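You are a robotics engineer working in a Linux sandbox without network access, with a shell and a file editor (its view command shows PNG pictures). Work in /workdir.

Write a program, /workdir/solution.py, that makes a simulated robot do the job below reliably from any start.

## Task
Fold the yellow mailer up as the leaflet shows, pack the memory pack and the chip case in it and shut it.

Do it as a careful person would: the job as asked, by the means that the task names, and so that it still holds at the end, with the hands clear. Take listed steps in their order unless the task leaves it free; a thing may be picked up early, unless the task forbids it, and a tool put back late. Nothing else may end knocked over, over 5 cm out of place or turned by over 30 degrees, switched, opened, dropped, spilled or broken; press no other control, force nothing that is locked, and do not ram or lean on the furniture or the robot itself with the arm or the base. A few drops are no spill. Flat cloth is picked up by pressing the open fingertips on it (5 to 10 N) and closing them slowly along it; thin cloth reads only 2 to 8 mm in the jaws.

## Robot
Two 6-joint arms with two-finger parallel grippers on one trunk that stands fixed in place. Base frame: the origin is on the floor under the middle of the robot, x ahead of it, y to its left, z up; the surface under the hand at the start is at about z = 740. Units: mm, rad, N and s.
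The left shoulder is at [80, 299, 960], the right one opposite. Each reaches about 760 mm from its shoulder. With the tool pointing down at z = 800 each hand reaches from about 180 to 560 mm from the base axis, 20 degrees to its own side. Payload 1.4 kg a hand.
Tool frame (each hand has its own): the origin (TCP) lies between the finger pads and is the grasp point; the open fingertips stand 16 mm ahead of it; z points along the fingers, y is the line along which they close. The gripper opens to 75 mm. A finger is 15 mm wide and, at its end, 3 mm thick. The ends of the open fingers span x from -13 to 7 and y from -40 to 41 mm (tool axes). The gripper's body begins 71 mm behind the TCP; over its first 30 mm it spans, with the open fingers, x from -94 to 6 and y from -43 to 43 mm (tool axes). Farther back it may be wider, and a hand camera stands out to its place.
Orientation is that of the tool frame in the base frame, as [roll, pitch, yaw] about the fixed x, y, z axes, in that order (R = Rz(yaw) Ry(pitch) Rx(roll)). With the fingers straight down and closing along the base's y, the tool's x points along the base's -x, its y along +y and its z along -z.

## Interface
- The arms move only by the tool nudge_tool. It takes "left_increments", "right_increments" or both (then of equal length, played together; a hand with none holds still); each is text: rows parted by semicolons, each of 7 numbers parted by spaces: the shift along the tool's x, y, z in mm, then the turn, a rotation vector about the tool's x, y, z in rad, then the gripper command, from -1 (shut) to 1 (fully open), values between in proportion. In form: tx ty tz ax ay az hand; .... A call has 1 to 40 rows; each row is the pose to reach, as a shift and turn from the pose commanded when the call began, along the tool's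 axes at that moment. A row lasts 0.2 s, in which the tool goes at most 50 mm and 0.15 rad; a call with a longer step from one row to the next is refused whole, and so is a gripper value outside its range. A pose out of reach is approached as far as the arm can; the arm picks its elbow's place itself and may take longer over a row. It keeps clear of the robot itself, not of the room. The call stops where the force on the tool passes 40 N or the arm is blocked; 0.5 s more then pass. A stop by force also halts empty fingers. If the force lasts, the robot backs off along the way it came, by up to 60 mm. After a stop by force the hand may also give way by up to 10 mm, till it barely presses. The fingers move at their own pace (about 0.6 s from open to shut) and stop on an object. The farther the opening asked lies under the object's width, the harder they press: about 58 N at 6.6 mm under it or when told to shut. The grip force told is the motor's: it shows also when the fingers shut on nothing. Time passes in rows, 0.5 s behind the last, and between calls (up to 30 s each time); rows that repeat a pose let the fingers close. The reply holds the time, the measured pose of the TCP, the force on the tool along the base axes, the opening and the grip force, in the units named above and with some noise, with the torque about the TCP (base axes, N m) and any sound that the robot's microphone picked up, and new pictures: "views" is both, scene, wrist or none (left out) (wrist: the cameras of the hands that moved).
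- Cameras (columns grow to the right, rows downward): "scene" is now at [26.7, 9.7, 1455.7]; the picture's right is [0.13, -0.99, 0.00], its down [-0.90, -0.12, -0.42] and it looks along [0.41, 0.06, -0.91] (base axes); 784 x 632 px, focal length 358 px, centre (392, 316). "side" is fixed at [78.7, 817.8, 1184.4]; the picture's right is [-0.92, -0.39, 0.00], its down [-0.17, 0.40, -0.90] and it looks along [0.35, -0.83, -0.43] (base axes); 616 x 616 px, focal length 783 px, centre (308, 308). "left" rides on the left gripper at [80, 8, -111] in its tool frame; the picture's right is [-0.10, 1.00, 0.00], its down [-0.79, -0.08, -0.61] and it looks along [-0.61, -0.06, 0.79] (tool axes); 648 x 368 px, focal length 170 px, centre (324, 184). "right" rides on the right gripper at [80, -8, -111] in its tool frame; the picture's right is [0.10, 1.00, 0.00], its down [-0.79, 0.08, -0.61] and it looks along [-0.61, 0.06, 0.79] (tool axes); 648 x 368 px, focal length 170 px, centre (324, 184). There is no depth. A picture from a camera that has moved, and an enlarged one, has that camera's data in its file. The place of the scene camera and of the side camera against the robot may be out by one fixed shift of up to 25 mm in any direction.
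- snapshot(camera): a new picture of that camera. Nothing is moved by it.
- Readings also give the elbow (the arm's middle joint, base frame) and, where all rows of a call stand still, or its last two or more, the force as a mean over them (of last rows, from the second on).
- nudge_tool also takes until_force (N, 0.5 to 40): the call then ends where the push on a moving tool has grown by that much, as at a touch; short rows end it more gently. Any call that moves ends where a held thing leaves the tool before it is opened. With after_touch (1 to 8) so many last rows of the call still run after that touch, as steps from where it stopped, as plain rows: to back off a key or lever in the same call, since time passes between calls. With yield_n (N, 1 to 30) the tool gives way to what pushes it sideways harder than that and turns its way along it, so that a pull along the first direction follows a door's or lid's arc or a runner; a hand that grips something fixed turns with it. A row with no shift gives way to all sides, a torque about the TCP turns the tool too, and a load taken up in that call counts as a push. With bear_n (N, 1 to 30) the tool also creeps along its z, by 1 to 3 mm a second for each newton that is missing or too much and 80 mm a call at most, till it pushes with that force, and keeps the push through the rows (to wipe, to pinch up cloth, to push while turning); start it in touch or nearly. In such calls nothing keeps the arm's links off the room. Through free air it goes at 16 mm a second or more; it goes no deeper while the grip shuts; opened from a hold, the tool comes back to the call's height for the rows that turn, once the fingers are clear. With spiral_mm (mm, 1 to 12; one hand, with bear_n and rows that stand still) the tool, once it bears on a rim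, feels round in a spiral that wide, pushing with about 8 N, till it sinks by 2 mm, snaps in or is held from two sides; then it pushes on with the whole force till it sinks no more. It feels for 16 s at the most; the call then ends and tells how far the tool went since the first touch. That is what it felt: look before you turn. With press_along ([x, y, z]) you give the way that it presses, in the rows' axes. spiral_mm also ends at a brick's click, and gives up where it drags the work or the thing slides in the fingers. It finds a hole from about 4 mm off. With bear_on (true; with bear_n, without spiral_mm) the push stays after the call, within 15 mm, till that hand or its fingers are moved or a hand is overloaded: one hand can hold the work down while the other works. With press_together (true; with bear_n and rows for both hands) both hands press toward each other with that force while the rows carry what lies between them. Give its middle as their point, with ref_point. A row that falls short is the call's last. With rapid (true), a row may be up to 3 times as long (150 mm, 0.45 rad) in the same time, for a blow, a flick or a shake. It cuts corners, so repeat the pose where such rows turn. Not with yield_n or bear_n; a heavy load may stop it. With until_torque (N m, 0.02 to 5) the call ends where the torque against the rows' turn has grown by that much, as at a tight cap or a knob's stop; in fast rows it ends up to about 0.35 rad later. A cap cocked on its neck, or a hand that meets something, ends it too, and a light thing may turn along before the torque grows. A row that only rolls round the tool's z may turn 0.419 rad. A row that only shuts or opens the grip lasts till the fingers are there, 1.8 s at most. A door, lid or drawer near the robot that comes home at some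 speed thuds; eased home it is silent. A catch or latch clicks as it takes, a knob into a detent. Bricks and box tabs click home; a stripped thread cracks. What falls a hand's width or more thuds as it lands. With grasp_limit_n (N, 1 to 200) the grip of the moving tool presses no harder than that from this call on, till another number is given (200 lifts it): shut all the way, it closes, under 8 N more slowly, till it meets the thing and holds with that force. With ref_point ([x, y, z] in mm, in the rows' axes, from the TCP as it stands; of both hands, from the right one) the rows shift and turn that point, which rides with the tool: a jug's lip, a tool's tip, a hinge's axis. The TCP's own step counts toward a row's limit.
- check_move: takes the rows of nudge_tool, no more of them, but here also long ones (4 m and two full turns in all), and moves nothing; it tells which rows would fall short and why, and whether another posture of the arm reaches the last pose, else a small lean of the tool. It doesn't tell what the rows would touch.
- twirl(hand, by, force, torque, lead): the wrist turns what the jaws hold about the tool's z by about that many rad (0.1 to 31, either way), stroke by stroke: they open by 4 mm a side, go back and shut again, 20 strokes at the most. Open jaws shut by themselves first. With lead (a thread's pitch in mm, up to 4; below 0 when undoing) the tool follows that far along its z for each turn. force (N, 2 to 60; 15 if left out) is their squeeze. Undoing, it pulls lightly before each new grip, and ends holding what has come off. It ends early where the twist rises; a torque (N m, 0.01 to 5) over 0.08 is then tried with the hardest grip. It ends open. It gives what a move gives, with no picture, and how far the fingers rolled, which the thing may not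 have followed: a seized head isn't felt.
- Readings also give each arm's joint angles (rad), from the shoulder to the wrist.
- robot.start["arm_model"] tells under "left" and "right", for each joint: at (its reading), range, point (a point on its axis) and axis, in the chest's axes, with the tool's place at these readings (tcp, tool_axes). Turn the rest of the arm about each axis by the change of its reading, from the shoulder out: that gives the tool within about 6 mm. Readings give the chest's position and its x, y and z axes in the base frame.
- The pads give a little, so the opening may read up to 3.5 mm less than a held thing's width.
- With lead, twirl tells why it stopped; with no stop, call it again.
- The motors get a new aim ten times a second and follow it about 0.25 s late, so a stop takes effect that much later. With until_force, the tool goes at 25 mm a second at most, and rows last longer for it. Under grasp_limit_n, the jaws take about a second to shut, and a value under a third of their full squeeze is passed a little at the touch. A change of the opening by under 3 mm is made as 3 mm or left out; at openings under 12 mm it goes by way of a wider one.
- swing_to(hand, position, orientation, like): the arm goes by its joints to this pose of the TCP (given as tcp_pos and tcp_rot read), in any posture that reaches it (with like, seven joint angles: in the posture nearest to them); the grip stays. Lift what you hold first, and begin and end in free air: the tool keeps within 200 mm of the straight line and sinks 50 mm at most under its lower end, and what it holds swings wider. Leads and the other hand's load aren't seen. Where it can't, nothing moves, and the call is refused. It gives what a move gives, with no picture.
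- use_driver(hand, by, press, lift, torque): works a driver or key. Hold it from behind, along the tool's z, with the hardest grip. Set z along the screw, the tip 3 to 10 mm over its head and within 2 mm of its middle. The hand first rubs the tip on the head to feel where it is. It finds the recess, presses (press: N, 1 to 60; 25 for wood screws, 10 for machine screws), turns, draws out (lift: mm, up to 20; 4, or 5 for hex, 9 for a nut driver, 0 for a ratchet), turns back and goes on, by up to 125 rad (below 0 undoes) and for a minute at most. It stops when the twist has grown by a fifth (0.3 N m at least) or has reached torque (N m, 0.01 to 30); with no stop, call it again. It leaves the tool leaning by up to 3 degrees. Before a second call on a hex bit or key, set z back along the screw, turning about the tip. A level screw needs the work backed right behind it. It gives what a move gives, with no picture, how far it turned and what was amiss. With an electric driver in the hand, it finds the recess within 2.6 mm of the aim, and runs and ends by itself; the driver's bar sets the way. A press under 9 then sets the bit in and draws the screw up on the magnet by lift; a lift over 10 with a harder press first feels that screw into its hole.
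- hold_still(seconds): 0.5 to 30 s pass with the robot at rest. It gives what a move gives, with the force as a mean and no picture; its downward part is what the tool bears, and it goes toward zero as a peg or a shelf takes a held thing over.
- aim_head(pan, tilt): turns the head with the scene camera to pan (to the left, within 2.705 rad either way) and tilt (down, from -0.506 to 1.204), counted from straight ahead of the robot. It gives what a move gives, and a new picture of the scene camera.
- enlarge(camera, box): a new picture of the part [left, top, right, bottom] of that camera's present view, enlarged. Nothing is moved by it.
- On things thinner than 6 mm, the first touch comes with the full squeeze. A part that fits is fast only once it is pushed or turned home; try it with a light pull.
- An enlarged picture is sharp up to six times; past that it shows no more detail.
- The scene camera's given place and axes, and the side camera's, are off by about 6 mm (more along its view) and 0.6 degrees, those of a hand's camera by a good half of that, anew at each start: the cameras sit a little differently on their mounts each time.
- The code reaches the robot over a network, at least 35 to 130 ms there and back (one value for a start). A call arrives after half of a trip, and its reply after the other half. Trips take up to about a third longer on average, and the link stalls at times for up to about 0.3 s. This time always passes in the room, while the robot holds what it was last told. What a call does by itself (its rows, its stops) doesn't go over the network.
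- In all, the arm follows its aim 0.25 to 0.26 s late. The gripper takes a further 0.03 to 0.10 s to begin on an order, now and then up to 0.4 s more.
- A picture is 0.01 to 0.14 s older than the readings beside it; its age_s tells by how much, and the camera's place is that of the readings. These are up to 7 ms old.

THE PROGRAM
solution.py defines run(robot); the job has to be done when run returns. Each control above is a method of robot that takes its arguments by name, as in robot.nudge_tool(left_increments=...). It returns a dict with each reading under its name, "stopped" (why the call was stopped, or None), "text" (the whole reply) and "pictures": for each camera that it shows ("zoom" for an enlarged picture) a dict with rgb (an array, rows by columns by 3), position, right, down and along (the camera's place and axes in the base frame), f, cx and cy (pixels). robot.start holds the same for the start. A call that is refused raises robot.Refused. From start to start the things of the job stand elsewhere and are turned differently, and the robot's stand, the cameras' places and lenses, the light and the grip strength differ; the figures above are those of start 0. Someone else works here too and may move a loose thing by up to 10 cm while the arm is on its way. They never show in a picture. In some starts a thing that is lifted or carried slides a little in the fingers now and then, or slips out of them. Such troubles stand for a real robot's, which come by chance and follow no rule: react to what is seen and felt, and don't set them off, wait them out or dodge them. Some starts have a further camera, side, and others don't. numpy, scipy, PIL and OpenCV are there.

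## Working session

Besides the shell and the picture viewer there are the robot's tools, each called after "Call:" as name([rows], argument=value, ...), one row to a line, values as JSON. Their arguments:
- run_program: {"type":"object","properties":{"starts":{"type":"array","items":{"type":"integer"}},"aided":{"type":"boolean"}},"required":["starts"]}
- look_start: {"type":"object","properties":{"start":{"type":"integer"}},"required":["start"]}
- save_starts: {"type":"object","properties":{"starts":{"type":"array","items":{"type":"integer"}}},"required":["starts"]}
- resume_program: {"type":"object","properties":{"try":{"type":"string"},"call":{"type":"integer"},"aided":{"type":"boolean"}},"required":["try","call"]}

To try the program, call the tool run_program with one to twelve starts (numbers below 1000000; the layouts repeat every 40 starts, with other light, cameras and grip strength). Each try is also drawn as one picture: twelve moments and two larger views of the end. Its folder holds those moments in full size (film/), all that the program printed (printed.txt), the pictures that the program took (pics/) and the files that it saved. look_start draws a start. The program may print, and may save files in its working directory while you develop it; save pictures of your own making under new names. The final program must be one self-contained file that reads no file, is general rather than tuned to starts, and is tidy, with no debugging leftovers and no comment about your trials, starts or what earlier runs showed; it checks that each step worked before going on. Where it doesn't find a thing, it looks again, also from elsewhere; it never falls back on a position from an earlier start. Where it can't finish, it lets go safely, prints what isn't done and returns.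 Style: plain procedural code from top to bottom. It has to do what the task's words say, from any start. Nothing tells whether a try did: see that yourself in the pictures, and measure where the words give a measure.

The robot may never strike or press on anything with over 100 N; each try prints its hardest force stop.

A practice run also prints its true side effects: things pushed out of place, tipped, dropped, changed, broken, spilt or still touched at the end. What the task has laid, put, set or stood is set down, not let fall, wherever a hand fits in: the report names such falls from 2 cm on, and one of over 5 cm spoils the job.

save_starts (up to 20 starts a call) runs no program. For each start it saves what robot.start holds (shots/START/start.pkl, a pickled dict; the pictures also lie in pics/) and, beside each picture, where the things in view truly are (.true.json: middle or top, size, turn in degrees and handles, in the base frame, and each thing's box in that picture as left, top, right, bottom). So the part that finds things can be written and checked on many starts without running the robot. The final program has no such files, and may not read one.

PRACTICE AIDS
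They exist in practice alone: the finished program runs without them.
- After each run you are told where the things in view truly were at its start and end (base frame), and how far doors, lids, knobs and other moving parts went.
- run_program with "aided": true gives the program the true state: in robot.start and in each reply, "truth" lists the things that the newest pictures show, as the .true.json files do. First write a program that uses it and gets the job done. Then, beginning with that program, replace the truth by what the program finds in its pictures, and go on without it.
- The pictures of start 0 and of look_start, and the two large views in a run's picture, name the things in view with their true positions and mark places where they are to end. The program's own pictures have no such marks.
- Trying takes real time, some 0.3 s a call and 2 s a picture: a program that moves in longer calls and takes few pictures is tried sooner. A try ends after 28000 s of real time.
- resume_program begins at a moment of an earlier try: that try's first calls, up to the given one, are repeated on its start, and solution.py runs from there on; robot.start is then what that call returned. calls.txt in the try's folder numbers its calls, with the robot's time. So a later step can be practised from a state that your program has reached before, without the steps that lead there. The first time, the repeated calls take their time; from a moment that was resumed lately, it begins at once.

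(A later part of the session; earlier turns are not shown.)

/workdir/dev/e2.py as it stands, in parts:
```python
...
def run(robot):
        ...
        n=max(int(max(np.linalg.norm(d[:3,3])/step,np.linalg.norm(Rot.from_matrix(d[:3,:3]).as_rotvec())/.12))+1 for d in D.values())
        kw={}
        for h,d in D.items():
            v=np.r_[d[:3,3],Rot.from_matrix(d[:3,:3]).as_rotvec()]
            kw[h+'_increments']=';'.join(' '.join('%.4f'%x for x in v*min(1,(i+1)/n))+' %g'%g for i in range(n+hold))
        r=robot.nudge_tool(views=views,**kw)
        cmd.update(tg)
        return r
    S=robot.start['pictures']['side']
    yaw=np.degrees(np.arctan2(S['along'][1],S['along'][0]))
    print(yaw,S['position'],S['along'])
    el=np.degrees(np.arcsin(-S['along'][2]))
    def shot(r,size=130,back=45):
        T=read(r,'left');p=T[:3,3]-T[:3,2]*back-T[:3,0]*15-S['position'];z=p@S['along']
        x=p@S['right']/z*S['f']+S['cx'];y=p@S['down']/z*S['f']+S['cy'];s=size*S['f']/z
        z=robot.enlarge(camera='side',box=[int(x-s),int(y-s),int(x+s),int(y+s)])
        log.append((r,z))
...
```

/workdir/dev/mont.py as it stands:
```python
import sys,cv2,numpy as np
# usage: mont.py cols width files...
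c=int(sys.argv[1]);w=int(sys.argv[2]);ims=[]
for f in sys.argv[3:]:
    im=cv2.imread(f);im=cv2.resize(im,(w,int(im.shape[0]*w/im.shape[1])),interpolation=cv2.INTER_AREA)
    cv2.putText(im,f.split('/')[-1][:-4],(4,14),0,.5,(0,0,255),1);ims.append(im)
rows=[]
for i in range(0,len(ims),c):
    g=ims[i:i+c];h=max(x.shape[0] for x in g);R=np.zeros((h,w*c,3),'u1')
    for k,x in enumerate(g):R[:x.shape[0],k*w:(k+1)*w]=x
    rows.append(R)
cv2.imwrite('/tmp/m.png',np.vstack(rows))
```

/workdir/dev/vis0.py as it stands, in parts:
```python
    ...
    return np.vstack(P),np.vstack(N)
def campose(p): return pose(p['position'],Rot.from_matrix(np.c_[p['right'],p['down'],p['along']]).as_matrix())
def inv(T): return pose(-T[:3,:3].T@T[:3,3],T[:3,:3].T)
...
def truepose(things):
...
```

```bash
cd /workdir; cat > dev/a_base.py <<'E'
import cv2
import numpy as np
from scipy.ndimage import map_coordinates
from scipy.optimize import least_squares
from scipy.spatial.transform import Rotation

# ---------------------------------------------------------------- geometry

HANDS = ("left", "right")
TABLE_Z = 740.0
CARD = 2.8
OPEN, SHUT = 1.0, -1.0

arms = {}    # per hand: kinematics, calibration and the state of its command
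world = {}   # the robot, the scene camera's correction and what is known of the mailer


class Trouble(Exception):
    """A step did not work and cannot be mended."""


def unit(v):
    return np.asarray(v, float) / np.linalg.norm(v)


def pose(position, rotation=np.eye(3)):
    T = np.eye(4)
    T[:3, :3] = rotation
    T[:3, 3] = position
    return T


def spin(rotvec):
    return cv2.Rodrigues(np.asarray(rotvec, float))[0]


def rotvec(rotation):
    return Rotation.from_matrix(rotation).as_rotvec()


def twist(x):
    return pose(x[:3], spin(x[3:6]))


def about(point, axis, angle):
    R = spin(np.asarray(axis, float) * angle)
    return pose(point - R @ point, R)


def flat_pose(x, y, yaw):
    return twist([x, y, TABLE_Z + CARD / 2, 0, 0, yaw])


def yaw_of(T):
    return np.arctan2(T[1, 0], T[0, 0])


def inverse(T):
    return pose(-T[:3, :3].T @ T[:3, 3], T[:3, :3].T)


def carry(T, points):
    return np.asarray(points, float) @ T[:3, :3].T + T[:3, 3]


def gap(A, B):
    """The shift and turn that lead from B to A."""
    return np.r_[A[:3, 3] - B[:3, 3], rotvec(A[:3, :3] @ B[:3, :3].T)]


def blend(A, B, t):
    d = gap(B, A) * t
    return pose(A[:3, 3] + d[:3], spin(d[3:]) @ A[:3, :3])


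# ---------------------------------------------------------------- arms
# A hand's pose is that of its fingertips' end, with the tool's axes.

JOINTS = [0, 1, 3, 4, 5, 6]
TIP = pose([0.5, 0, 16])
# Joint friction: a joint moves only while its command leads it by this much (rad).
FRICTION = np.array([7.0, 24.5, 15.0, 13.0, 14.0, 14.0]) / 1000
SAG = np.array([0.0, -3.5, -2.5, 0.0, 0.0, 0.0]) / 1000


def joint_chain(arm, q):
    """The TCP's pose at these joint angles, and its Jacobian."""
    T = np.eye(4)
    axes, points = [], []
    for axis, point, angle in zip(arm["axes"], arm["points"], q - arm["at"]):
        axes.append(T[:3, :3] @ axis)
        points.append(carry(T, point))
        T = T @ about(point, axis, angle)
    T = T @ arm["tcp"]
    return T, np.vstack([np.cross(axes, T[:3, 3] - points).T, np.transpose(axes)])


def solve_chain(arm, T, q):
    """Joint angles near q that put the TCP at T, or None."""
    weight = np.array([1, 1, 1, 300, 300, 300])
    for _ in range(60):
        now, jacobian = joint_chain(arm, q)
        error = gap(T, now) * weight
        if np.abs(error).max() < 0.02:
            return q
        jacobian = jacobian * weight[:, None]
        step = np.linalg.solve(jacobian.T @ jacobian + 4 * np.eye(6), jacobian.T @ error)
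        q = q + step * min(1, 0.3 / np.abs(step).max())
    return None


def tip_at(arm, q):
    """Where the fingertips truly are at these joint readings."""
    return arm["base"] @ joint_chain(arm, q + arm["offsets"])[0] @ arm["tool"]


def joints_for(arm, T, q):
    """The joint readings near q at which the fingertips truly are at T, or None out of reach."""
    q = solve_chain(arm, inverse(arm["base"]) @ T @ inverse(arm["tool"]), q + arm["offsets"])
    if q is None:
        return None
    q = q - arm["offsets"]
    if np.any(q < arm["range"][:, 0] + 0.04) or np.any(q > arm["range"][:, 1] - 0.04) or q[2] < 0.3:
        return None
    return q


def tip(hand):
    return tip_at(arms[hand], arms[hand]["q"])


def take_readings(reply):
    for hand, arm in arms.items():
        if hand + "_tcp_pos" in reply:
            read = pose(reply[hand + "_tcp_pos"], Rotation.from_euler("xyz", reply[hand + "_tcp_rot"]).as_matrix())
            rough = np.array(reply[hand + "_joint angles"])[JOINTS]
            q = solve_chain(arm, read, rough)
            arm.update(q=rough if q is None else q, gap=reply[hand + "_finger_gap"])
    return reply


def set_up_arms(robot):
    start = robot.start
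    world["robot"] = robot
    chest = pose(start["chest position"], Rotation.from_matrix(np.transpose(start["chest axes"])).as_matrix())
    for hand, side in zip(HANDS, (1, -1)):
        model = start["arm_model"][hand]
        camera_axes = [[-0.098 * side, -0.787, -0.609], [0.995, -0.077 * side, -0.06 * side], [0, -0.612, 0.791]]
        arms[hand] = dict(
            axes=np.array([chest[:3, :3] @ unit(model["axis"][j]) for j in JOINTS]),
            points=carry(chest, model["point"])[JOINTS],
            at=np.array(model["at"])[JOINTS],
            range=np.array(model["range"])[JOINTS],
            tcp=chest @ pose(model["tcp"], Rotation.from_matrix(np.transpose(model["tool_axes"])).as_matrix()),
            mount=inverse(TIP) @ pose([80.4, 7.8 * side, -111], Rotation.from_matrix(camera_axes).as_matrix()),
            base=np.eye(4), offsets=np.zeros(6), tool=TIP, sightings=[],
            slack=np.zeros(6), trim=np.zeros(6), grip=OPEN)
    take_readings(start)
    for arm in arms.values():
        arm.update(goal=arm["q"], command=arm["q"])


def play(paths, grips={}, rest=1):
    """Run joint paths (per hand, one entry a row), leading each joint by its friction."""
    count = max(len(path) for path in paths.values()) + rest
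    commands = {}
    for hand, path in paths.items():
        arm = arms[hand]
        arm["grip"] = grips.get(hand, arm["grip"])
        commands[hand] = [arm["command"]]
        for q in list(path) + [path[-1]] * (count - len(path)):
            arm["slack"] = np.clip(arm["slack"] + (q - arm["goal"]) / 0.002, -1, 1)
            arm["goal"] = q
            commands[hand].append(q + SAG + arm["trim"] + FRICTION * arm["slack"])
    rows = []
    for i in range(count):
        steps = [gap(*[joint_chain(arms[hand], q)[0] for q in c[i:i + 2]]) for hand, c in commands.items()]
        parts = int(max(max(np.linalg.norm(d[:3]) / 46, np.linalg.norm(d[3:]) / 0.14) for d in steps)) + 1
        for k in range(1, parts + 1):
            rows.append({hand: c[i] + (c[i + 1] - c[i]) * k / parts for hand, c in commands.items()})
    while rows:
        texts, taken = {hand: [] for hand in paths}, 0
        for row in rows[:40]:
            moves = {hand: inverse(joint_chain(arms[hand], arms[hand]["command"])[0]) @ joint_chain(arms[hand], q)[0]
                     for hand, q in row.items()}
            if any(np.linalg.norm(rotvec(T[:3, :3])) > 2.4 for T in moves.values()):
                break
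            for hand, T in moves.items():
                texts[hand].append(" ".join("%.5f" % x for x in (*T[:3, 3], *rotvec(T[:3, :3]), arms[hand]["grip"])))
            taken += 1
        reply = take_readings(world["robot"].nudge_tool(
            **{hand + "_increments": ";".join(text) for hand, text in texts.items()}))
        for hand, q in rows[taken - 1].items():
            arms[hand]["command"] = q
        rows = rows[taken:]
        world["heard"] = world.get("heard", "") + str(reply.get("sound", ""))
        if reply["stopped"]:
            for hand in paths:
                arms[hand].update(goal=arms[hand]["q"], command=arms[hand]["q"], slack=np.zeros(6), trim=np.zeros(6))
            raise Trouble("the arm was stopped: %s" % reply["stopped"])
    return reply


def straight(hand, poses, speed):
    """The joint path that takes the fingertips straight through these poses at this speed (mm/s)."""
    arm = arms[hand]
    q, path = arm["goal"], []
    last = tip_at(arm, q)
    for T in poses:
        d = gap(T, last)
        count = int(max(np.linalg.norm(d[:3]), 150 * np.linalg.norm(d[3:])) / (0.2 * speed)) + 1
        for i in range(1, count + 1):
            q = joints_for(arm, blend(last, T, i / count), q)
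            if q is None:
                raise Trouble("the %s hand cannot reach %s" % (hand, np.round(T[:3, 3])))
            path.append(q)
        last = T
    return path


def move(speed=120, grips={}, **poses):
    """Move one hand or both, each through its list of poses."""
    return play({hand: straight(hand, way, speed) for hand, way in poses.items()}, grips)


def swing(grips={}, **poses):
    """Move one hand or both to a pose by the joints; for free air only."""
    paths = {}
    for hand, T in poses.items():
        arm = arms[hand]
        q = joints_for(arm, T, np.array([0.3, 0.6, 1.5, 0.8, 1.57, 0.0]))
        if q is None:
            raise Trouble("the %s hand cannot reach %s" % (hand, np.round(T[:3, 3])))
        count = int(np.max(np.abs(q - arm["goal"]) / [0.08, 0.08, 0.1, 0.12, 0.12, 0.12])) + 2
        paths[hand] = np.linspace(arm["goal"], q, count + 1)[1:]
    return play(paths, grips)


def settle(*hands, within=0.8):
    """Bring hands that are in free air exactly to where they were sent."""
    for _ in range(4):
        off = [h for h in hands if np.linalg.norm(gap(tip_at(arms[h], arms[h]["goal"]), tip(h))[:3]) > within]
        if not off:
            return
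        for hand in off:
            arm = arms[hand]
            error = arm["goal"] - arm["q"]
            back = (error * arm["slack"] < 0.001) & (np.abs(error) > 0.0015)
            arm["trim"] = np.where(back, 0.5 * error, arm["trim"] + error)
            arm["slack"] = np.where(back, 0.85 * np.sign(error), arm["slack"])
        play({hand: [arms[hand]["goal"]] for hand in off})


def grip(**grips):
    return play({hand: [arms[hand]["goal"]] for hand in grips}, grips, rest=3)
E
cat > dev/b_cal.py <<'E'

# ---------------------------------------------------------------- pictures

OUTLINE = [  # free edges of the flat blank's right half, card on the left of each run
    [(10, -110.3), (87.5, -110.3)],
    [(87.5, -108.3), (109.5, -106.6), (134.4, -92.3), (134.4, -58.6), (130.3, -54.5)],
    [(134, -52.9), (149.8, -52.9)], [(149.8, -49), (212.9, -45.8), (212.9, -10.5)],
    [(212.9, 10.5), (212.9, 45.8), (149.8, 49)], [(149.8, 52.9), (134, 52.9)],
    [(130.3, 54.5), (134.4, 58.6), (134.4, 92.3), (109.5, 106.6), (87.5, 108.3)],
    [(80, 112.8), (87.9, 114.1), (97.1, 118.1), (107.5, 126.2), (118, 138), (129, 154.5), (129, 185.4), (80, 202.9)],
    [(74.7, 210.4), (74.7, 240.6), (72.6, 250.2), (63.9, 259.3), (53.7, 262.2), (0, 262.2)],
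    [(81.6, -10.8), (81.6, 10.8), (86.2, 10.8), (86.2, -10.8), (81.6, -10.8)]]


def reported_camera(picture):
    axes = np.c_[picture["right"], picture["down"], picture["along"]]
    return pose(picture["position"], Rotation.from_matrix(axes).as_matrix())


def project(picture, to_camera, points):
    p = carry(to_camera, points)
    return p[..., :2] / np.maximum(p[..., 2:], 1) * picture["f"] + [picture["cx"] - 0.5, picture["cy"] - 0.5]


def sample(image, pixels, outside=np.nan):
    return map_coordinates(image, [pixels[..., 1], pixels[..., 0]], order=1, cval=outside)


def yellowness(rgb):
    rgb = rgb.astype(np.float32)
    return np.minimum(rgb[..., 0], 1.2 * rgb[..., 1]) - rgb[..., 2]


def outline_points():
    points, tangents = [], []
    for run_ in OUTLINE:
        for a, b in zip(np.array(run_), np.array(run_[1:])):
            count = max(1, int(np.linalg.norm(b - a) / 4))
            for side in (1, -1):
                for t in (np.arange(count) + 0.5) / count:
                    points.append([*((a + t * (b - a)) * [side, 1]), CARD / 2])
                    tangents.append([*(unit(b - a) * [1, side]), 0])
    return np.array(points), np.array(tangents)


def search_blank(picture, camera):
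    """The flat blank's rough pose: its shape is tried at every place and turn on the table."""
    step, half = 5.0, 60
    xs, ys = np.arange(-150, 1000, step), np.arange(-650, 650, step)
    grid = np.stack(np.broadcast_arrays(xs[:, None], ys, TABLE_Z + CARD), -1)
    rgb = picture["rgb"]
    level = yellowness(rgb) / (rgb.max(2) + 20.0)
    score = np.clip((level - 0.3) * 8, -1, 1) * (rgb.max(2) > 70)
    table = sample(score, project(picture, inverse(camera), grid), 0).astype(np.float32)
    edge = np.vstack(OUTLINE[:-1])
    edge = np.vstack([edge, edge[::-1] * [-1, 1]])
    best = (-np.inf, None)
    for yaw in np.radians(np.arange(0, 360, 4)):
        shape = np.zeros((2 * half + 1, 2 * half + 1), np.uint8)
        corners = edge @ spin([0, 0, yaw])[:2, :2].T / step + half
        cv2.fillPoly(shape, [np.round(corners[:, ::-1]).astype(np.int32)], 1)
        kernel = 2.0 * shape - cv2.dilate(shape, np.ones((9, 9), np.uint8))
        _, value, _, (j, i) = cv2.minMaxLoc(cv2.matchTemplate(table, kernel.astype(np.float32), cv2.TM_CCORR))
        best = max(best, (value, flat_pose(xs[i + half], ys[j + half], yaw)), key=lambda item: item[0])
    return best[1]


def fit_blank(picture, to_camera, reaches):
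    """Refine the flat blank's pose in the camera's frame on its outline; None if it does not fit."""
    points, tangents = outline_points()
    yellow = cv2.GaussianBlur(yellowness(picture["rgb"]), (0, 0), 0.7)
    light = picture["rgb"].max(2).astype(np.float32)
    for reach in reaches:
        pixels = project(picture, to_camera, points)
        along = project(picture, to_camera, points + 0.1 * tangents) - pixels
        normals = along[:, ::-1] * [-1, 1] / (np.linalg.norm(along, axis=1)[:, None] + 1e-9)
        offsets = np.arange(-reach - 1, reach + 1.01, 0.5)
        profile = sample(yellow, pixels[:, None] + offsets[:, None] * normals[:, None])
        good = np.isfinite(profile).all(1)
        drop, offsets = np.nan_to_num(profile[:, :-4] - profile[:, 4:]), offsets[2:-2]
        best = np.argmax(drop * (1 - 0.5 * (offsets / reach) ** 2), 1)
        peak = drop[np.arange(len(drop)), best]
        weight = np.clip(drop - 0.6 * peak[:, None], 0, None) * (np.abs(offsets - offsets[best, None]) < 2.1)
        found = pixels + normals * ((weight * offsets).sum(1) / (weight.sum(1) + 1e-9))[:, None]
        good &= (peak > 20) & (sample(light, found + 6 * normals, 0) > 60)
        if good.sum() < 80:
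            return None

        def misfit(x):
            moved = project(picture, to_camera @ twist(x), points[good])
            return np.r_[((moved - found[good]) * normals[good]).sum(1), x[3:] * 3 * reach]

        fit = least_squares(misfit, np.zeros(6), loss="cauchy", f_scale=reach / 6, x_scale=[1] * 3 + [0.01] * 3)
        to_camera = to_camera @ twist(fit.x)
    return to_camera if np.mean(np.abs(fit.fun) < 0.5) > 0.7 else None


def zoom_on(camera_name, picture, to_camera, points, margin):
    """An enlarged picture of these points."""
    pixels = project(picture, to_camera, points)
    size = np.array(picture["rgb"].shape[1::-1])
    low, high = pixels.min(0) - margin, pixels.max(0) + margin
    half = size / 2 * np.clip(np.max((high - low) / size), 1 / 6, 1)
    middle = np.clip((low + high) / 2, half, size - half)
    box = [int(x) for x in np.r_[middle - half, middle + half]]
    return world["robot"].enlarge(camera=camera_name, box=box)["pictures"]["zoom"]


def snapshot(camera_name):
    return world["robot"].snapshot(camera=camera_name)["pictures"][camera_name]


# ---------------------------------------------------------------- calibration

def calibrate_mount(hand):
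    """Find how the hand's camera sits, from the two open fingertips in its picture."""
    arm = arms[hand]
    tips = np.array([[4.8, -39.45, 0], [4.8, 39.45, 0]])
    to_camera = inverse(arm["mount"])
    picture = zoom_on(hand, world["robot"].start["pictures"][hand], to_camera, tips, 20)
    light = cv2.GaussianBlur(picture["rgb"].max(2).astype(np.float32), (0, 0), 1)
    x, y = np.meshgrid(np.arange(-13, 11, 0.1), np.arange(-11, 11, 0.1), indexing="ij")
    seen = []
    for nominal in tips:
        patch = sample(light, project(picture, to_camera, nominal + np.stack([x, y, 0 * x], -1)), 255)
        dark, bright = np.percentile(patch, 3), np.median(patch[-30:])
        _, parts = cv2.connectedComponents((patch < (dark + bright) / 2).astype(np.uint8))
        if bright - dark < 40 or not parts[0].any():
            return False
        finger = parts == np.bincount(parts[0][parts[0] > 0]).argmax()
        if finger[-1].any():
            return False
        end = x[finger].max()
        seen.append(nominal + [end, y[finger & (x > end - 1.5)].mean(), 0])
    eye = arm["mount"][:3, 3]
    scale = np.linalg.norm(tips[1] - tips[0]) / np.linalg.norm(seen[1] - seen[0])
    shift = tips.mean(0) - (eye + scale * (np.mean(seen, 0) - eye))
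    if np.linalg.norm(shift) > 13:
        return False
    arm["mount"] = pose(shift) @ arm["mount"]
    return True


def fit_arm(arm):
    """Fit the arm's joint offsets and its base and tool errors to what its camera has seen."""
    spread = np.r_[[0.06] * 6, [20] * 3, [0.01] * 3, [8] * 3, [0.01] * 3]

    def model(y):
        x = y * spread
        return dict(offsets=x[:6], base=twist(x[6:12]), tool=TIP @ twist(x[12:]))

    def misfit(y):
        trial = {**arm, **model(y)}
        errors = [gap(T, tip_at(trial, q)) * [1, 1, 1, 150, 150, 150] for q, T in arm["sightings"]]
        return np.concatenate(errors + [0.6 * y])

    fit = least_squares(misfit, np.zeros(18), loss="soft_l1", f_scale=1.5)
    arm.update(model(fit.x))
    return fit.fun[:-18].reshape(-1, 6)


def sight_blank(hand):
    """Measure the hand's true pose against the flat blank and add it to the arm's calibration."""
    arm = arms[hand]
    picture = snapshot(hand)
    camera = tip(hand) @ arm["mount"]
    to_camera = None
    if arm["sightings"]:
        to_camera = fit_blank(picture, inverse(camera) @ world["box"], (14, 10, 6, 4, 3, 2))
    if to_camera is None:
        to_camera = fit_blank(picture, inverse(camera) @ search_blank(picture, camera), (25, 18, 12, 8, 4, 3, 2))
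    if to_camera is None:
        return False
    arm["sightings"].append((arm["q"], world["box"] @ inverse(to_camera) @ inverse(arm["mount"])))
    arm["misfit"] = fit_arm(arm)
    return True
E
cat > dev/util.py <<'E'
# dev-only helpers: exec'd after the library parts
import pickle,os,sys,time
np.set_printoptions(precision=1,suppress=True,linewidth=200)
def hold(p,z,x):
    z=unit(z);x=unit(np.asarray(x,float)-z*(z@np.asarray(x,float)));return pose(p,np.c_[x,np.cross(z,x),z])
def lean(deg,az):
    "finger direction when the hand leans deg toward azimuth az (box frame: 0 = +u, 90 = back)"
    a,b=np.radians([deg,az]);return -np.array([np.sin(a)*np.cos(b),np.sin(a)*np.sin(b),np.cos(a)])
def azi(az): return np.array([np.cos(np.radians(az)),np.sin(np.radians(az)),0])
class Spy:
    def __init__(s,r,n=0): s.r=r;s.n=n;s.start=r.start;s.Refused=r.Refused;s.last=None;s.truth={}
    def __getattr__(s,k):
        f=getattr(s.r,k)
        def g(**kw):
            o=f(**kw);s.n+=1;s.last=o
            for t in o.get('truth',[]): s.truth[t['name'].replace('yellow mailer','').strip()]=t
            if k=='nudge_tool':
                s.move=o
                ex=[l for l in o['text'].split('\n') if not l.startswith(('clock','left_','right_','left joints','right joints','chest','head'))]
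                if ex: print('   call',s.n,ex)
            return o
        return g
def save(name):
    R=world['robot'];w={k:v for k,v in world.items() if k!='robot'}
    pickle.dump((arms,w,R.n,{k:v for k,v in R.start.items()}),open(f'ck_{name}.pkl','wb'));print('checkpoint',name,'call',R.n)
def load(robot,path):
    a,w,n,st=pickle.load(open('/workdir/runs/'+path,'rb'));arms.update(a);world.update(w);world['robot']=Spy(robot,n);world['robot'].start=st
    return world['robot']
def report(*hs):
    for h in hs:
        a=arms[h];B=inverse(world['box']);m=world['robot'].move
        print('   ',h,'goal',(B@tip_at(a,a['goal']))[:3,3],'is',(B@tip(h))[:3,3],'F',B[:3,:3]@m[h+'_contact_force'],'gap',a['gap'])
def truth(cam='side',zoom=True,show=None,size=170):
    R=world['robot'];R.truth={}
    if zoom:
        p=R.start['pictures'][cam] if cam=='side' else world['scene']
        c=world['box'][:3,3]+[20,0,50];zoom_on(cam,p,inverse(reported_camera(p)),c+size*np.array([[1,0,0],[-1,0,0],[0,1,0],[0,-1,0],[0,0,.6]]),0)
    else: R.snapshot(camera=cam)
    sh=lambda n:''.join(w[0] for w in n.split()) if n!='lid' else n
    t=R.truth.get('')
    print('  T%d'%R.n,(t['centre'],t['yaw'],t['tilt']) if t else '',' '.join('%s=%g'%(sh(n),t['now']) for n,t in sorted(R.truth.items()) if 'now' in t and abs(t['now'])>.4))
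E
cat > dev/build.sh <<'E'
#!/bin/bash
# build.sh script.py : library parts + dev helpers + script -> solution.py
cd /workdir; cat dev/[a-h]_*.py dev/util.py $1 > solution.py; python3 -m py_compile solution.py
E
chmod +x dev/build.sh
cat > dev/x1.py <<'E'
def run(robot):
    robot=Spy(robot);set_up_arms(robot)
    D=np.diag([-1.,1,-1])
    swing(left=pose([300,420,930],D),right=pose([300,-420,930],D))
    r=robot.aim_head(pan=0,tilt=1.1);p=r['pictures']['scene'];world['scene']=p;C=reported_camera(p)
    M=search_blank(p,C);print(M[:3,3],np.degrees(yaw_of(M)))
    z=zoom_on('scene',p,inverse(C)@M,outline_points()[0],15)
    T=fit_blank(z,inverse(C)@M,(25,18,12,8,4,3,2));M=C@T;print(M,np.degrees(rotvec(M[:3,:3])))
    t=robot.truth[''];print(t)
    sys.path.insert(0,'/workdir/dev');import vis0
    world['box']=B=vis0.truepose(list(robot.truth.values()));print(B[:3,3],np.degrees(yaw_of(B)))
    world['scene camera']=B@inverse(T)
    P=[([110,-20,130],0,0,-90),([130,20,90],25,0,-30),([70,-40,70],35,-90,-90),([90,60,110],20,-45,0),([150,-60,70],40,0,-90),([80,120,100],30,-60,-120),([120,0,60],40,-90,0),([60,0,120],10,0,-140),([100,0,70],45,-30,-30)]
    for i,(p,ln,az,cam) in enumerate(P):
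        T=hold(p,lean(ln,az),azi(cam));F=np.diag([-1.,1,1,1]);G=np.diag([1.,-1,1,1])
        swing(right=B@T,left=B@F@T@G)
        report(*HANDS)
        if i==0: print([calibrate_mount(h) for h in HANDS],[arms[h]['mount'][:3,3] for h in HANDS])
        if i>5: settle(*HANDS);report(*HANDS)
        else: robot.hold_still(seconds=.5);take_readings(robot.last)
        for h in HANDS:
            pre=tip(h);ok=sight_blank(h)
            if ok: d=gap(arms[h]['sightings'][-1][1],pre);print(i,h,'predict err',d[:3],np.degrees(d[3:]))
            else: print(i,h,'FAILED')
    for h in HANDS: print(arms[h]['misfit'],np.degrees(arms[h]['offsets']))
    T=hold([120,-20,100],lean(15,0),azi(-90))
    swing(right=B@T,left=B@F@T@G,grips=dict(left=SHUT,right=SHUT))
    save('cal')
E
dev/build.sh dev/x1.py
```

```text
(no output)
```

Call:
run_program(starts=[25], aided=true)

```text
start 25: the program crashed; ended at 31 s after 31 calls; force stops 0; side effects: none; picture: runs/007_start25/film.png
truly, at the start (base frame, mm): yellow mailer middle [339.0, -38.0, 741.0], turned -89.0 degrees; memory pack middle [383.0, 314.0, 748.0], turned 81.0 degrees; yellow mailer inside top [343.0, -38.0, 743.0], turned -89.0 degrees; chip case middle [333.0, -324.0, 748.0], turned 4.0 degrees; yellow mailer right outer wall middle [342.0, -158.0, 741.0], turned to -0.0 degrees (shut 90.0, open 0.0); yellow mailer right front ear middle [262.0, -150.0, 741.0], turned to -0.0 degrees (shut 90.0, open 0.0); yellow mailer right wall top middle [343.0, -191.0, 741.0], turned to -0.0 degrees (shut 90.0, open 0.0); yellow mailer front wall middle [258.0, -40.0, 741.0], turned to 0.0 degrees (shut 90.0, open 0.0); yellow mailer left front ear middle [257.0, 70.0, 741.0], turned to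 -0.0 degrees (shut 90.0, open 0.0); yellow mailer right inner wall middle [344.0, -223.0, 741.0], turned to -0.0 degrees (shut 90.0, open 0.0); yellow mailer right back ear middle [421.0, -145.0, 741.0], turned to 0.0 degrees (shut 90.0, open 0.0); yellow mailer left outer wall middle [336.0, 83.0, 741.0], turned to -0.0 degrees (shut 90.0, open 0.0); yellow mailer left wall top middle [335.0, 116.0, 741.0], turned to -0.0 degrees (shut 90.0, open 0.0); yellow mailer back wall middle [420.0, -36.0, 741.0], turned to -0.0 degrees (shut 90.0, open 0.0); yellow mailer left inner wall middle [334.0, 148.0, 741.0], turned to -0.0 degrees (shut 90.0, open 0.0); yellow mailer left back ear middle [416.0, 74.0, 741.0], turned to 0.0 degrees (shut 90.0, open 0.0)
truly, at the end (base frame, mm): yellow mailer middle [339.0, -38.0, 741.0], turned -89.0 degrees; memory pack middle [383.0, 314.0, 748.0], turned 81.0 degrees; yellow mailer inside top [343.0, -38.0, 743.0], turned -89.0 degrees; chip case middle [333.0, -324.0, 748.0], turned 4.0 degrees; yellow mailer left front ear middle [257.0, 70.0, 741.0], turned to -0.0 degrees (shut 90.0, open 0.0); yellow mailer right front ear middle [262.0, -150.0, 741.0], turned to -0.0 degrees (shut 90.0, open 0.0); yellow mailer right outer wall middle [342.0, -158.0, 741.0], turned to -0.0 degrees (shut 90.0, open 0.0); yellow mailer front wall middle [258.0, -40.0, 741.0], turned to 0.0 degrees (shut 90.0, open 0.0); yellow mailer left outer wall middle [336.0, 83.0, 741.0], turned to -0.0 degrees (shut 90.0, open 0.0); yellow mailer right wall top middle [343.0, -191.0, 741.0], turned to -0.0 degrees (shut 90.0, open 0.0); yellow mailer left wall top middle [335.0, 116.0, 741.0], turned to -0.0 degrees (shut 90.0, open 0.0); yellow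 mailer right inner wall middle [344.0, -223.0, 741.0], turned to -0.0 degrees (shut 90.0, open 0.0); yellow mailer right back ear middle [421.0, -145.0, 741.0], turned to 0.0 degrees (shut 90.0, open 0.0); yellow mailer left inner wall middle [334.0, 148.0, 741.0], turned to -0.0 degrees (shut 90.0, open 0.0); yellow mailer left back ear middle [416.0, 74.0, 741.0], turned to 0.0 degrees (shut 90.0, open 0.0); yellow mailer back wall middle [420.0, -36.0, 741.0], turned to -0.0 degrees (shut 90.0, open 0.0)
truly, parts that move: yellow mailer right outer wall turns from 90 (shut) to 0 (open) degrees: -0 at the start, -0 to -0 on the way, -0 at the end; yellow mailer right front ear turns from 90 (shut) to 0 (open) degrees: -0 at the start, -0 to -0 on the way, -0 at the end; yellow mailer right wall top turns from 90 (shut) to 0 (open) degrees: -0 at the start, -0 to -0 on the way, -0 at the end; yellow mailer front wall turns from 90 (shut) to 0 (open) degrees: 0 at the start, 0 to 0 on the way, 0 at the end; yellow mailer left front ear turns from 90 (shut) to 0 (open) degrees: -0 at the start, -0 to -0 on the way, -0 at the end; yellow mailer right inner wall turns from 90 (shut) to 0 (open) degrees: -0 at the start, -0 to -0 on the way, -0 at the end; yellow mailer right back ear turns from 90 (shut) to 0 (open) degrees: 0 at the start, 0 to 0 on the way, 0 at the end; yellow mailer left outer wall turns from 90 (shut) to 0 (open) degrees: -0 at the start, -0 to -0 on the way, -0 at the end
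t goal [-150.  -60.   70.] is [-65.9 -42.7  69.4] F [ 4.5  2.2 -0.3] gap 74.9
    right goal [150. -60.  70.] is [ 79.7 -31.3  63.9] F [ 2.1 -1.3  1.8] gap 74.9
4 left predict err [ 0.6  0.7 -0.1] [ 0.   0.1 -0. ]
4 right predict err [ 0.1 -0.2  0.3] [-0.  -0.1  0. ]
   call 26 ['left hand out of reach, approached as far as the arm can: row 1 (row 1: the arm would meet the other arm; short by 26.0 mm and 0.122 rad)', 'right hand out of reach, approached as far as the arm can: row 1 (row 1: the arm would meet the other arm; short by 18.0 mm and 0.07 rad)']
    left goal [-80. 120. 100.] is [-65.8 -42.5  69.1] F [2.7 2.2 0.5] gap 74.9
    right goal [ 80. 120. 100.] is [ 76.3 -27.1  63.5] F [ 5.3 -3.   0.8] gap 74.9
5 left predict err [ 0.1  0.2 -0. ] [0.  0.1 0. ]
5 right predict err [ 0.3 -0.3 -0.2] [ 0.1  0.  -0.1]
   call 30 ["left hand out of reach, approached as far as the arm can: row 1 (row 1: the arm would meet the robot's body; short by 4.0 mm and 0.052 rad)", 'right hand out of reach, approached as far as the arm can: row 1 (row 1: the arm would meet the other arm; short by 4.0 mm and 0.035 rad)']
    left goal [-120.    0.   60.] is [-65.8 -43.1  69.3] F [ 3.9  2.7 -0.4] gap 74.9
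    right goal [120.  -0.  60.] is [ 76.  -27.   63.9] F [-0.4  2.4 -0.4] gap 74.9
   call 31 ['left hand out of reach, approached as far as the arm can: row 1 (row 1: the arm would meet the other arm; short by 3.0 mm and 0.07 rad)', 'right hand out of reach, approached as far as the arm can: row 1 (row 1: the arm would meet the other arm; short by 2.0 mm and 0.07 rad)', 'stops so far: 1', 'stopped in row 2 (left hand): the arm was blocked (arm near the other arm); the commanded pose is now the measured one']
Traceback (most recent call last):
  File "solution.py", line 491, in run
    if i>5: settle(*HANDS);report(*HANDS)
            ~~~~~~^^^^^^^^
  File "solution.py", line 251, in settle
    play({hand: [arms[hand]["goal"]] for hand in off})
    ~~~~^^^^^^^^^^^^^^^^^^^^^^^^^^^^^^^^^^^^^^^^^^^^^^
  File "solution.py", line 200, in play
    raise Trouble("the arm was stopped: %s" % reply["stopped"])
<run_path>.Trouble: the arm was stopped: stopped in row 2 (left hand): the arm was blocked (arm near the other arm); the commanded pose is now the measured one
```

```bash
cd /workdir; d=$(ls -td runs/* | head -1); head -42 $d/printed.txt | cut -c1-330; ls $d/film; python3 dev/mont.py 3 520 $(ls $d/film/*.png | sed -n '4,12p')
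```

```text
[300.  -40.  741.4] -87.99999999999999
[[  0.    1.    0.  303.4]
 [ -1.    0.   -0.  -40.2]
 [ -0.   -0.    1.  739.4]
 [  0.    0.    0.    1. ]] [  0.2   0.9 -88.7]
{'name': 'yellow mailer', 'centre': [339.0, -38.0, 741.0], 'size': [181.0, 103.0, 3.0], 'yaw': -89.0, 'tilt': 0, 'foot_top_z': [740.0, 743.0]}
[339.  -37.7 741.4] -88.52130233717891
    left goal [-110.  -20.  130.] is [-106.7  -22.   127.9] F [-5.5 -6.7 -0.9] gap 74.9
    right goal [110. -20. 130.] is [108.7 -19.8 128.2] F [ 0.4 -1.   2.6] gap 74.9
[True, True] [array([  79.9,    9.5, -130.2]), array([  84.7,   -9.3, -138.4])]
0 left predict err [-1.5  4.4  0.2] [-0.1  2.4 -0.8]
0 right predict err [ 4.9  4.4 -9.8] [ 0.7 -0.7 -1.6]
    left goal [-130.   20.   90.] is [-131.    21.9   89.7] F [ 3.5  7.3 -1.2] gap 74.9
    right goal [130.  20.  90.] is [131.7  19.4  87.5] F [-0.9 -1.8  2.6] gap 74.9
1 left predict err [ 0.4  0.6 -1. ] [ 0.5  0.1 -0.2]
1 right predict err [-6.   6.7  3.5] [-0.3  0.5  0.2]
   call 14 ['right hand out of reach, approached as far as the arm can: row 13 (row 13: the arm would meet the other arm; short by 6.0 mm and 0.105 rad)']
    left goal [-70. -40.  70.] is [-68.3 -43.6  70.2] F [ 5.7  3.5 -1.9] gap 74.9
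    right goal [ 70. -40.  70.] is [ 76.  -36.3  69.7] F [-3.5  5.  -1.5] gap 74.9
2 left predict err [ 2.3  1.  -2.5] [ 0.6  0.1 -0.1]
2 right predict err [ 3.6 -2.  -2.2] [-0.7  0.1  0. ]
   call 18 ['left hand out of reach, approached as far as the arm can: row 2 (row 2: the arm would meet the other arm; short by 7.0 mm and 0.087 rad)']
    left goal [-90.  60. 110.] is [-71.3 -37.2  69.4] F [-0.7 -0.9 -0.9] gap 74.9
    right goal [ 90.  60. 110.] is [ 80.9 -29.   64.5] F [ 2.4 -3.9  0. ] gap 74.9
3 left predict err [-1.2 -1.1  0.4] [-0.  -0.2 -0.1]
3 right predict err [-0.3  1.   0.6] [ 0.  -0.1  0.1]
   call 22 ['right hand out of reach, approached as far as the arm can: row 1 (row 1: the arm would meet the other arm; short by 12.0 mm and 0.07 rad)']
    left goal [-150.  -60.   70.] is [-65.9 -42.7  69.4] F [ 4.5  2.2 -0.3] gap 74.9
    right goal [150. -60.  70.] is [ 79.7 -31.3  63.9] F [ 2.1 -1.3  1.8] gap 74.9
4 left predict err [ 0.6  0.7 -0.1] [ 0.   0.1 -0. ]
4 right predict err [ 0.1 -0.2  0.3] [-0.  -0.1  0. ]
   call 26 ['left hand out of reach, approached as far as the arm can: row 1 (row 1: the arm would meet the other arm; short by 26.0 mm and 0.122 rad)', 'right hand out of reach, approached as far as the arm can: row 1 (row 1: the arm would meet the other arm; short by 18.0 mm and 0.07 rad)']
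    left goal [-80. 120. 100.] is [-65.8 -42.5  69.1] F [2.7 2.2 0.5] gap 74.9
    right goal [ 80. 120. 100.] is [ 76.3 -27.1  63.5] F [ 5.3 -3.   0.8] gap 74.9
5 left predict err [ 0.1  0.2 -0. ] [0.  0.1 0. ]
5 right predict err [ 0.3 -0.3 -0.2] [ 0.1  0.  -0.1]
   call 30 ["left hand out of reach, approached as far as the arm can: row 1 (row 1: the arm would meet the robot's body; short by 4.0 mm and 0.052 rad)", 'right hand out of reach, approached as far as the arm can: row 1 (row 1: the arm would meet the other arm; short by 4.0 mm and 0.035 rad)']
    left goal [-120.    0.   60.] is [-65.8 -43.1  69.3] F [ 3.9  2.7 -0.4] gap 74.9
    right goal [120.  -0.  60.] is [ 76.  -27.   63.9] F [-0.4  2.4 -0.4] gap 74.9
   call 31 ['left hand out of reach, approached as far as the arm can: row 1 (row 1: the arm would meet the other arm; short by 3.0 mm and 0.07 rad)', 'right hand out of reach, approached as far as the arm can: row 1 (row 1: the arm would meet the other arm; short by 2.0 mm and 0.07 rad)', 'stops so far: 1', 'stopped in row 2 (l
Traceback (most recent call last):
00_0s.png
01_5s.png
02_5s.png
03_10s.png
04_10s.png
05_16s.png
06_16s.png
07_22s.png
08_22s.png
09_27s.png
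10_27s.png
11_31s.png
```

View /tmp/m.png

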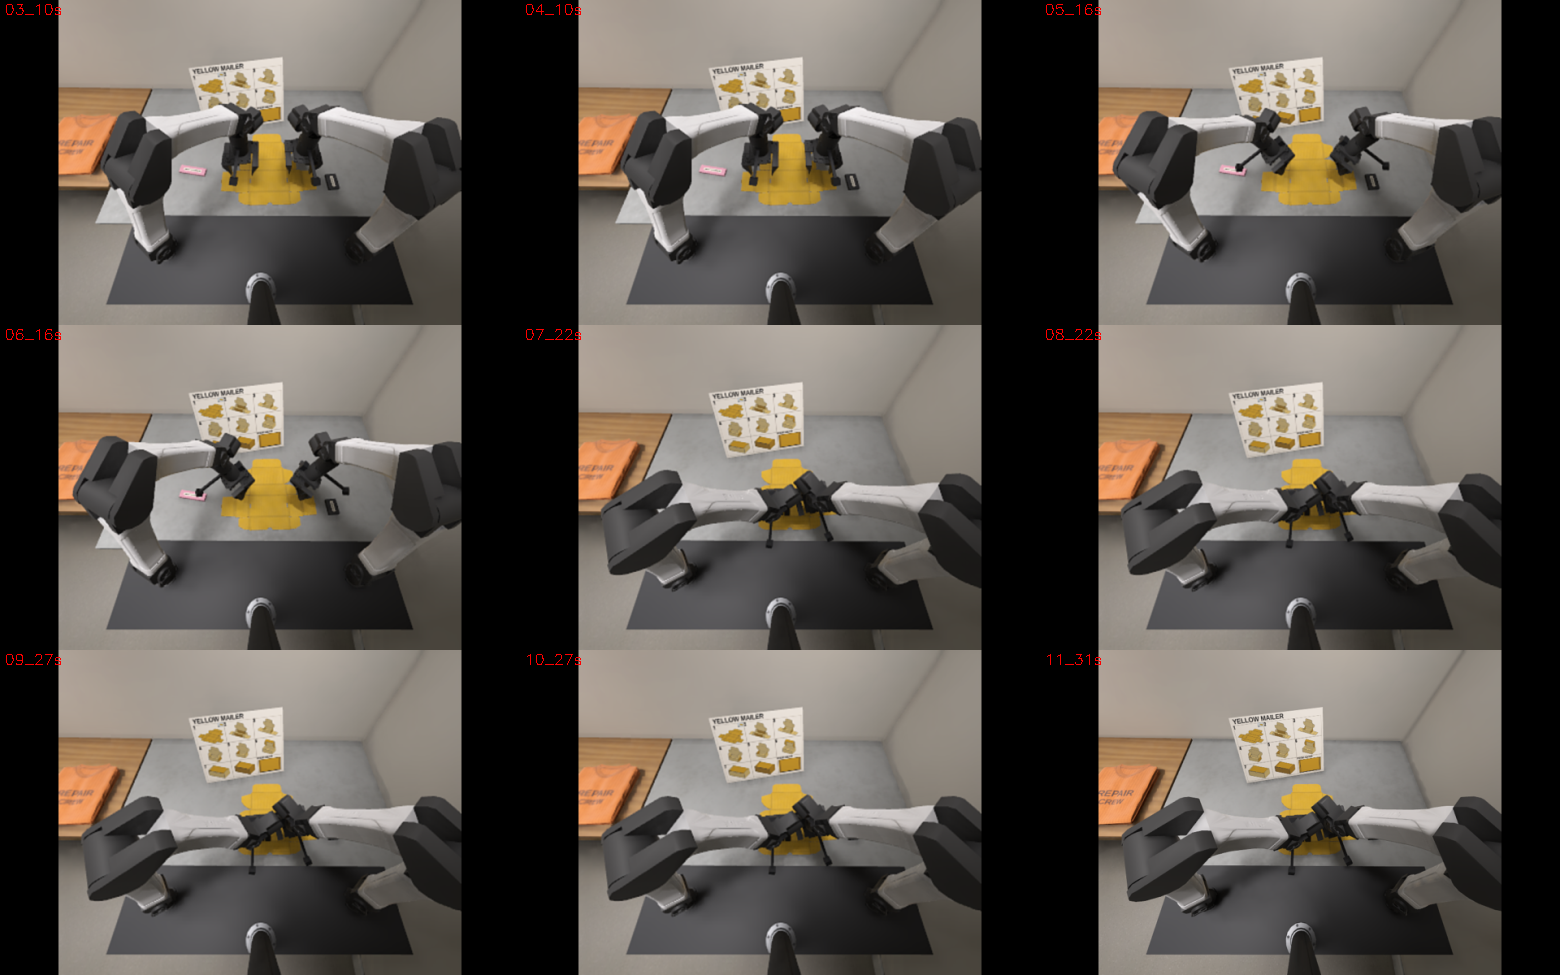

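```bash
cd /workdir; cat > /tmp/a.py <<'E'
exec(open('/workdir/dev/a_base.py').read());exec(open('/workdir/dev/b_cal.py').read())
import pickle,json
np.set_printoptions(precision=1,suppress=True,linewidth=200)
class R: start=pickle.load(open('shots/0/start.pkl','rb'))
set_up_arms(R)
a=arms['left'];print(a['points'],a['tcp'])
# rectify side view onto the arm's plane
ims=[]
for s,h in((0,'left'),):
    p=R.start['pictures']['side'];C=reported_camera(p)
E
python3 /tmp/a.py; p=runs/007_start25/pics; ls $p | grep png | head -12 | tr '\n' ' '; python3 dev/mont.py 2 648 $(ls $p/*zoom.png | sed -n '2,3p') shots/3/pics/000_side.png shots/5/pics/000_side.png
```

```text
[[  60.   299.9  919. ]
 [  80.   298.7  959.9]
 [  68.6  299.4 1223.7]
 [ 318.1  284.5 1189.8]
 [ 357.7  282.1 1115.9]
 [ 318.3  284.6 1080.5]] [[ -1.    0.    0.  274.5]
 [  0.    1.    0.  285.1]
 [ -0.    0.   -1.  949.5]
 [  0.    0.    0.    1. ]]
000_left.png 000_right.png 000_scene.png 000_side.png 002_scene.png 003_zoom.png 005_zoom.png 006_zoom.png 009_left.png 010_right.png 013_left.png 014_right.png 
```

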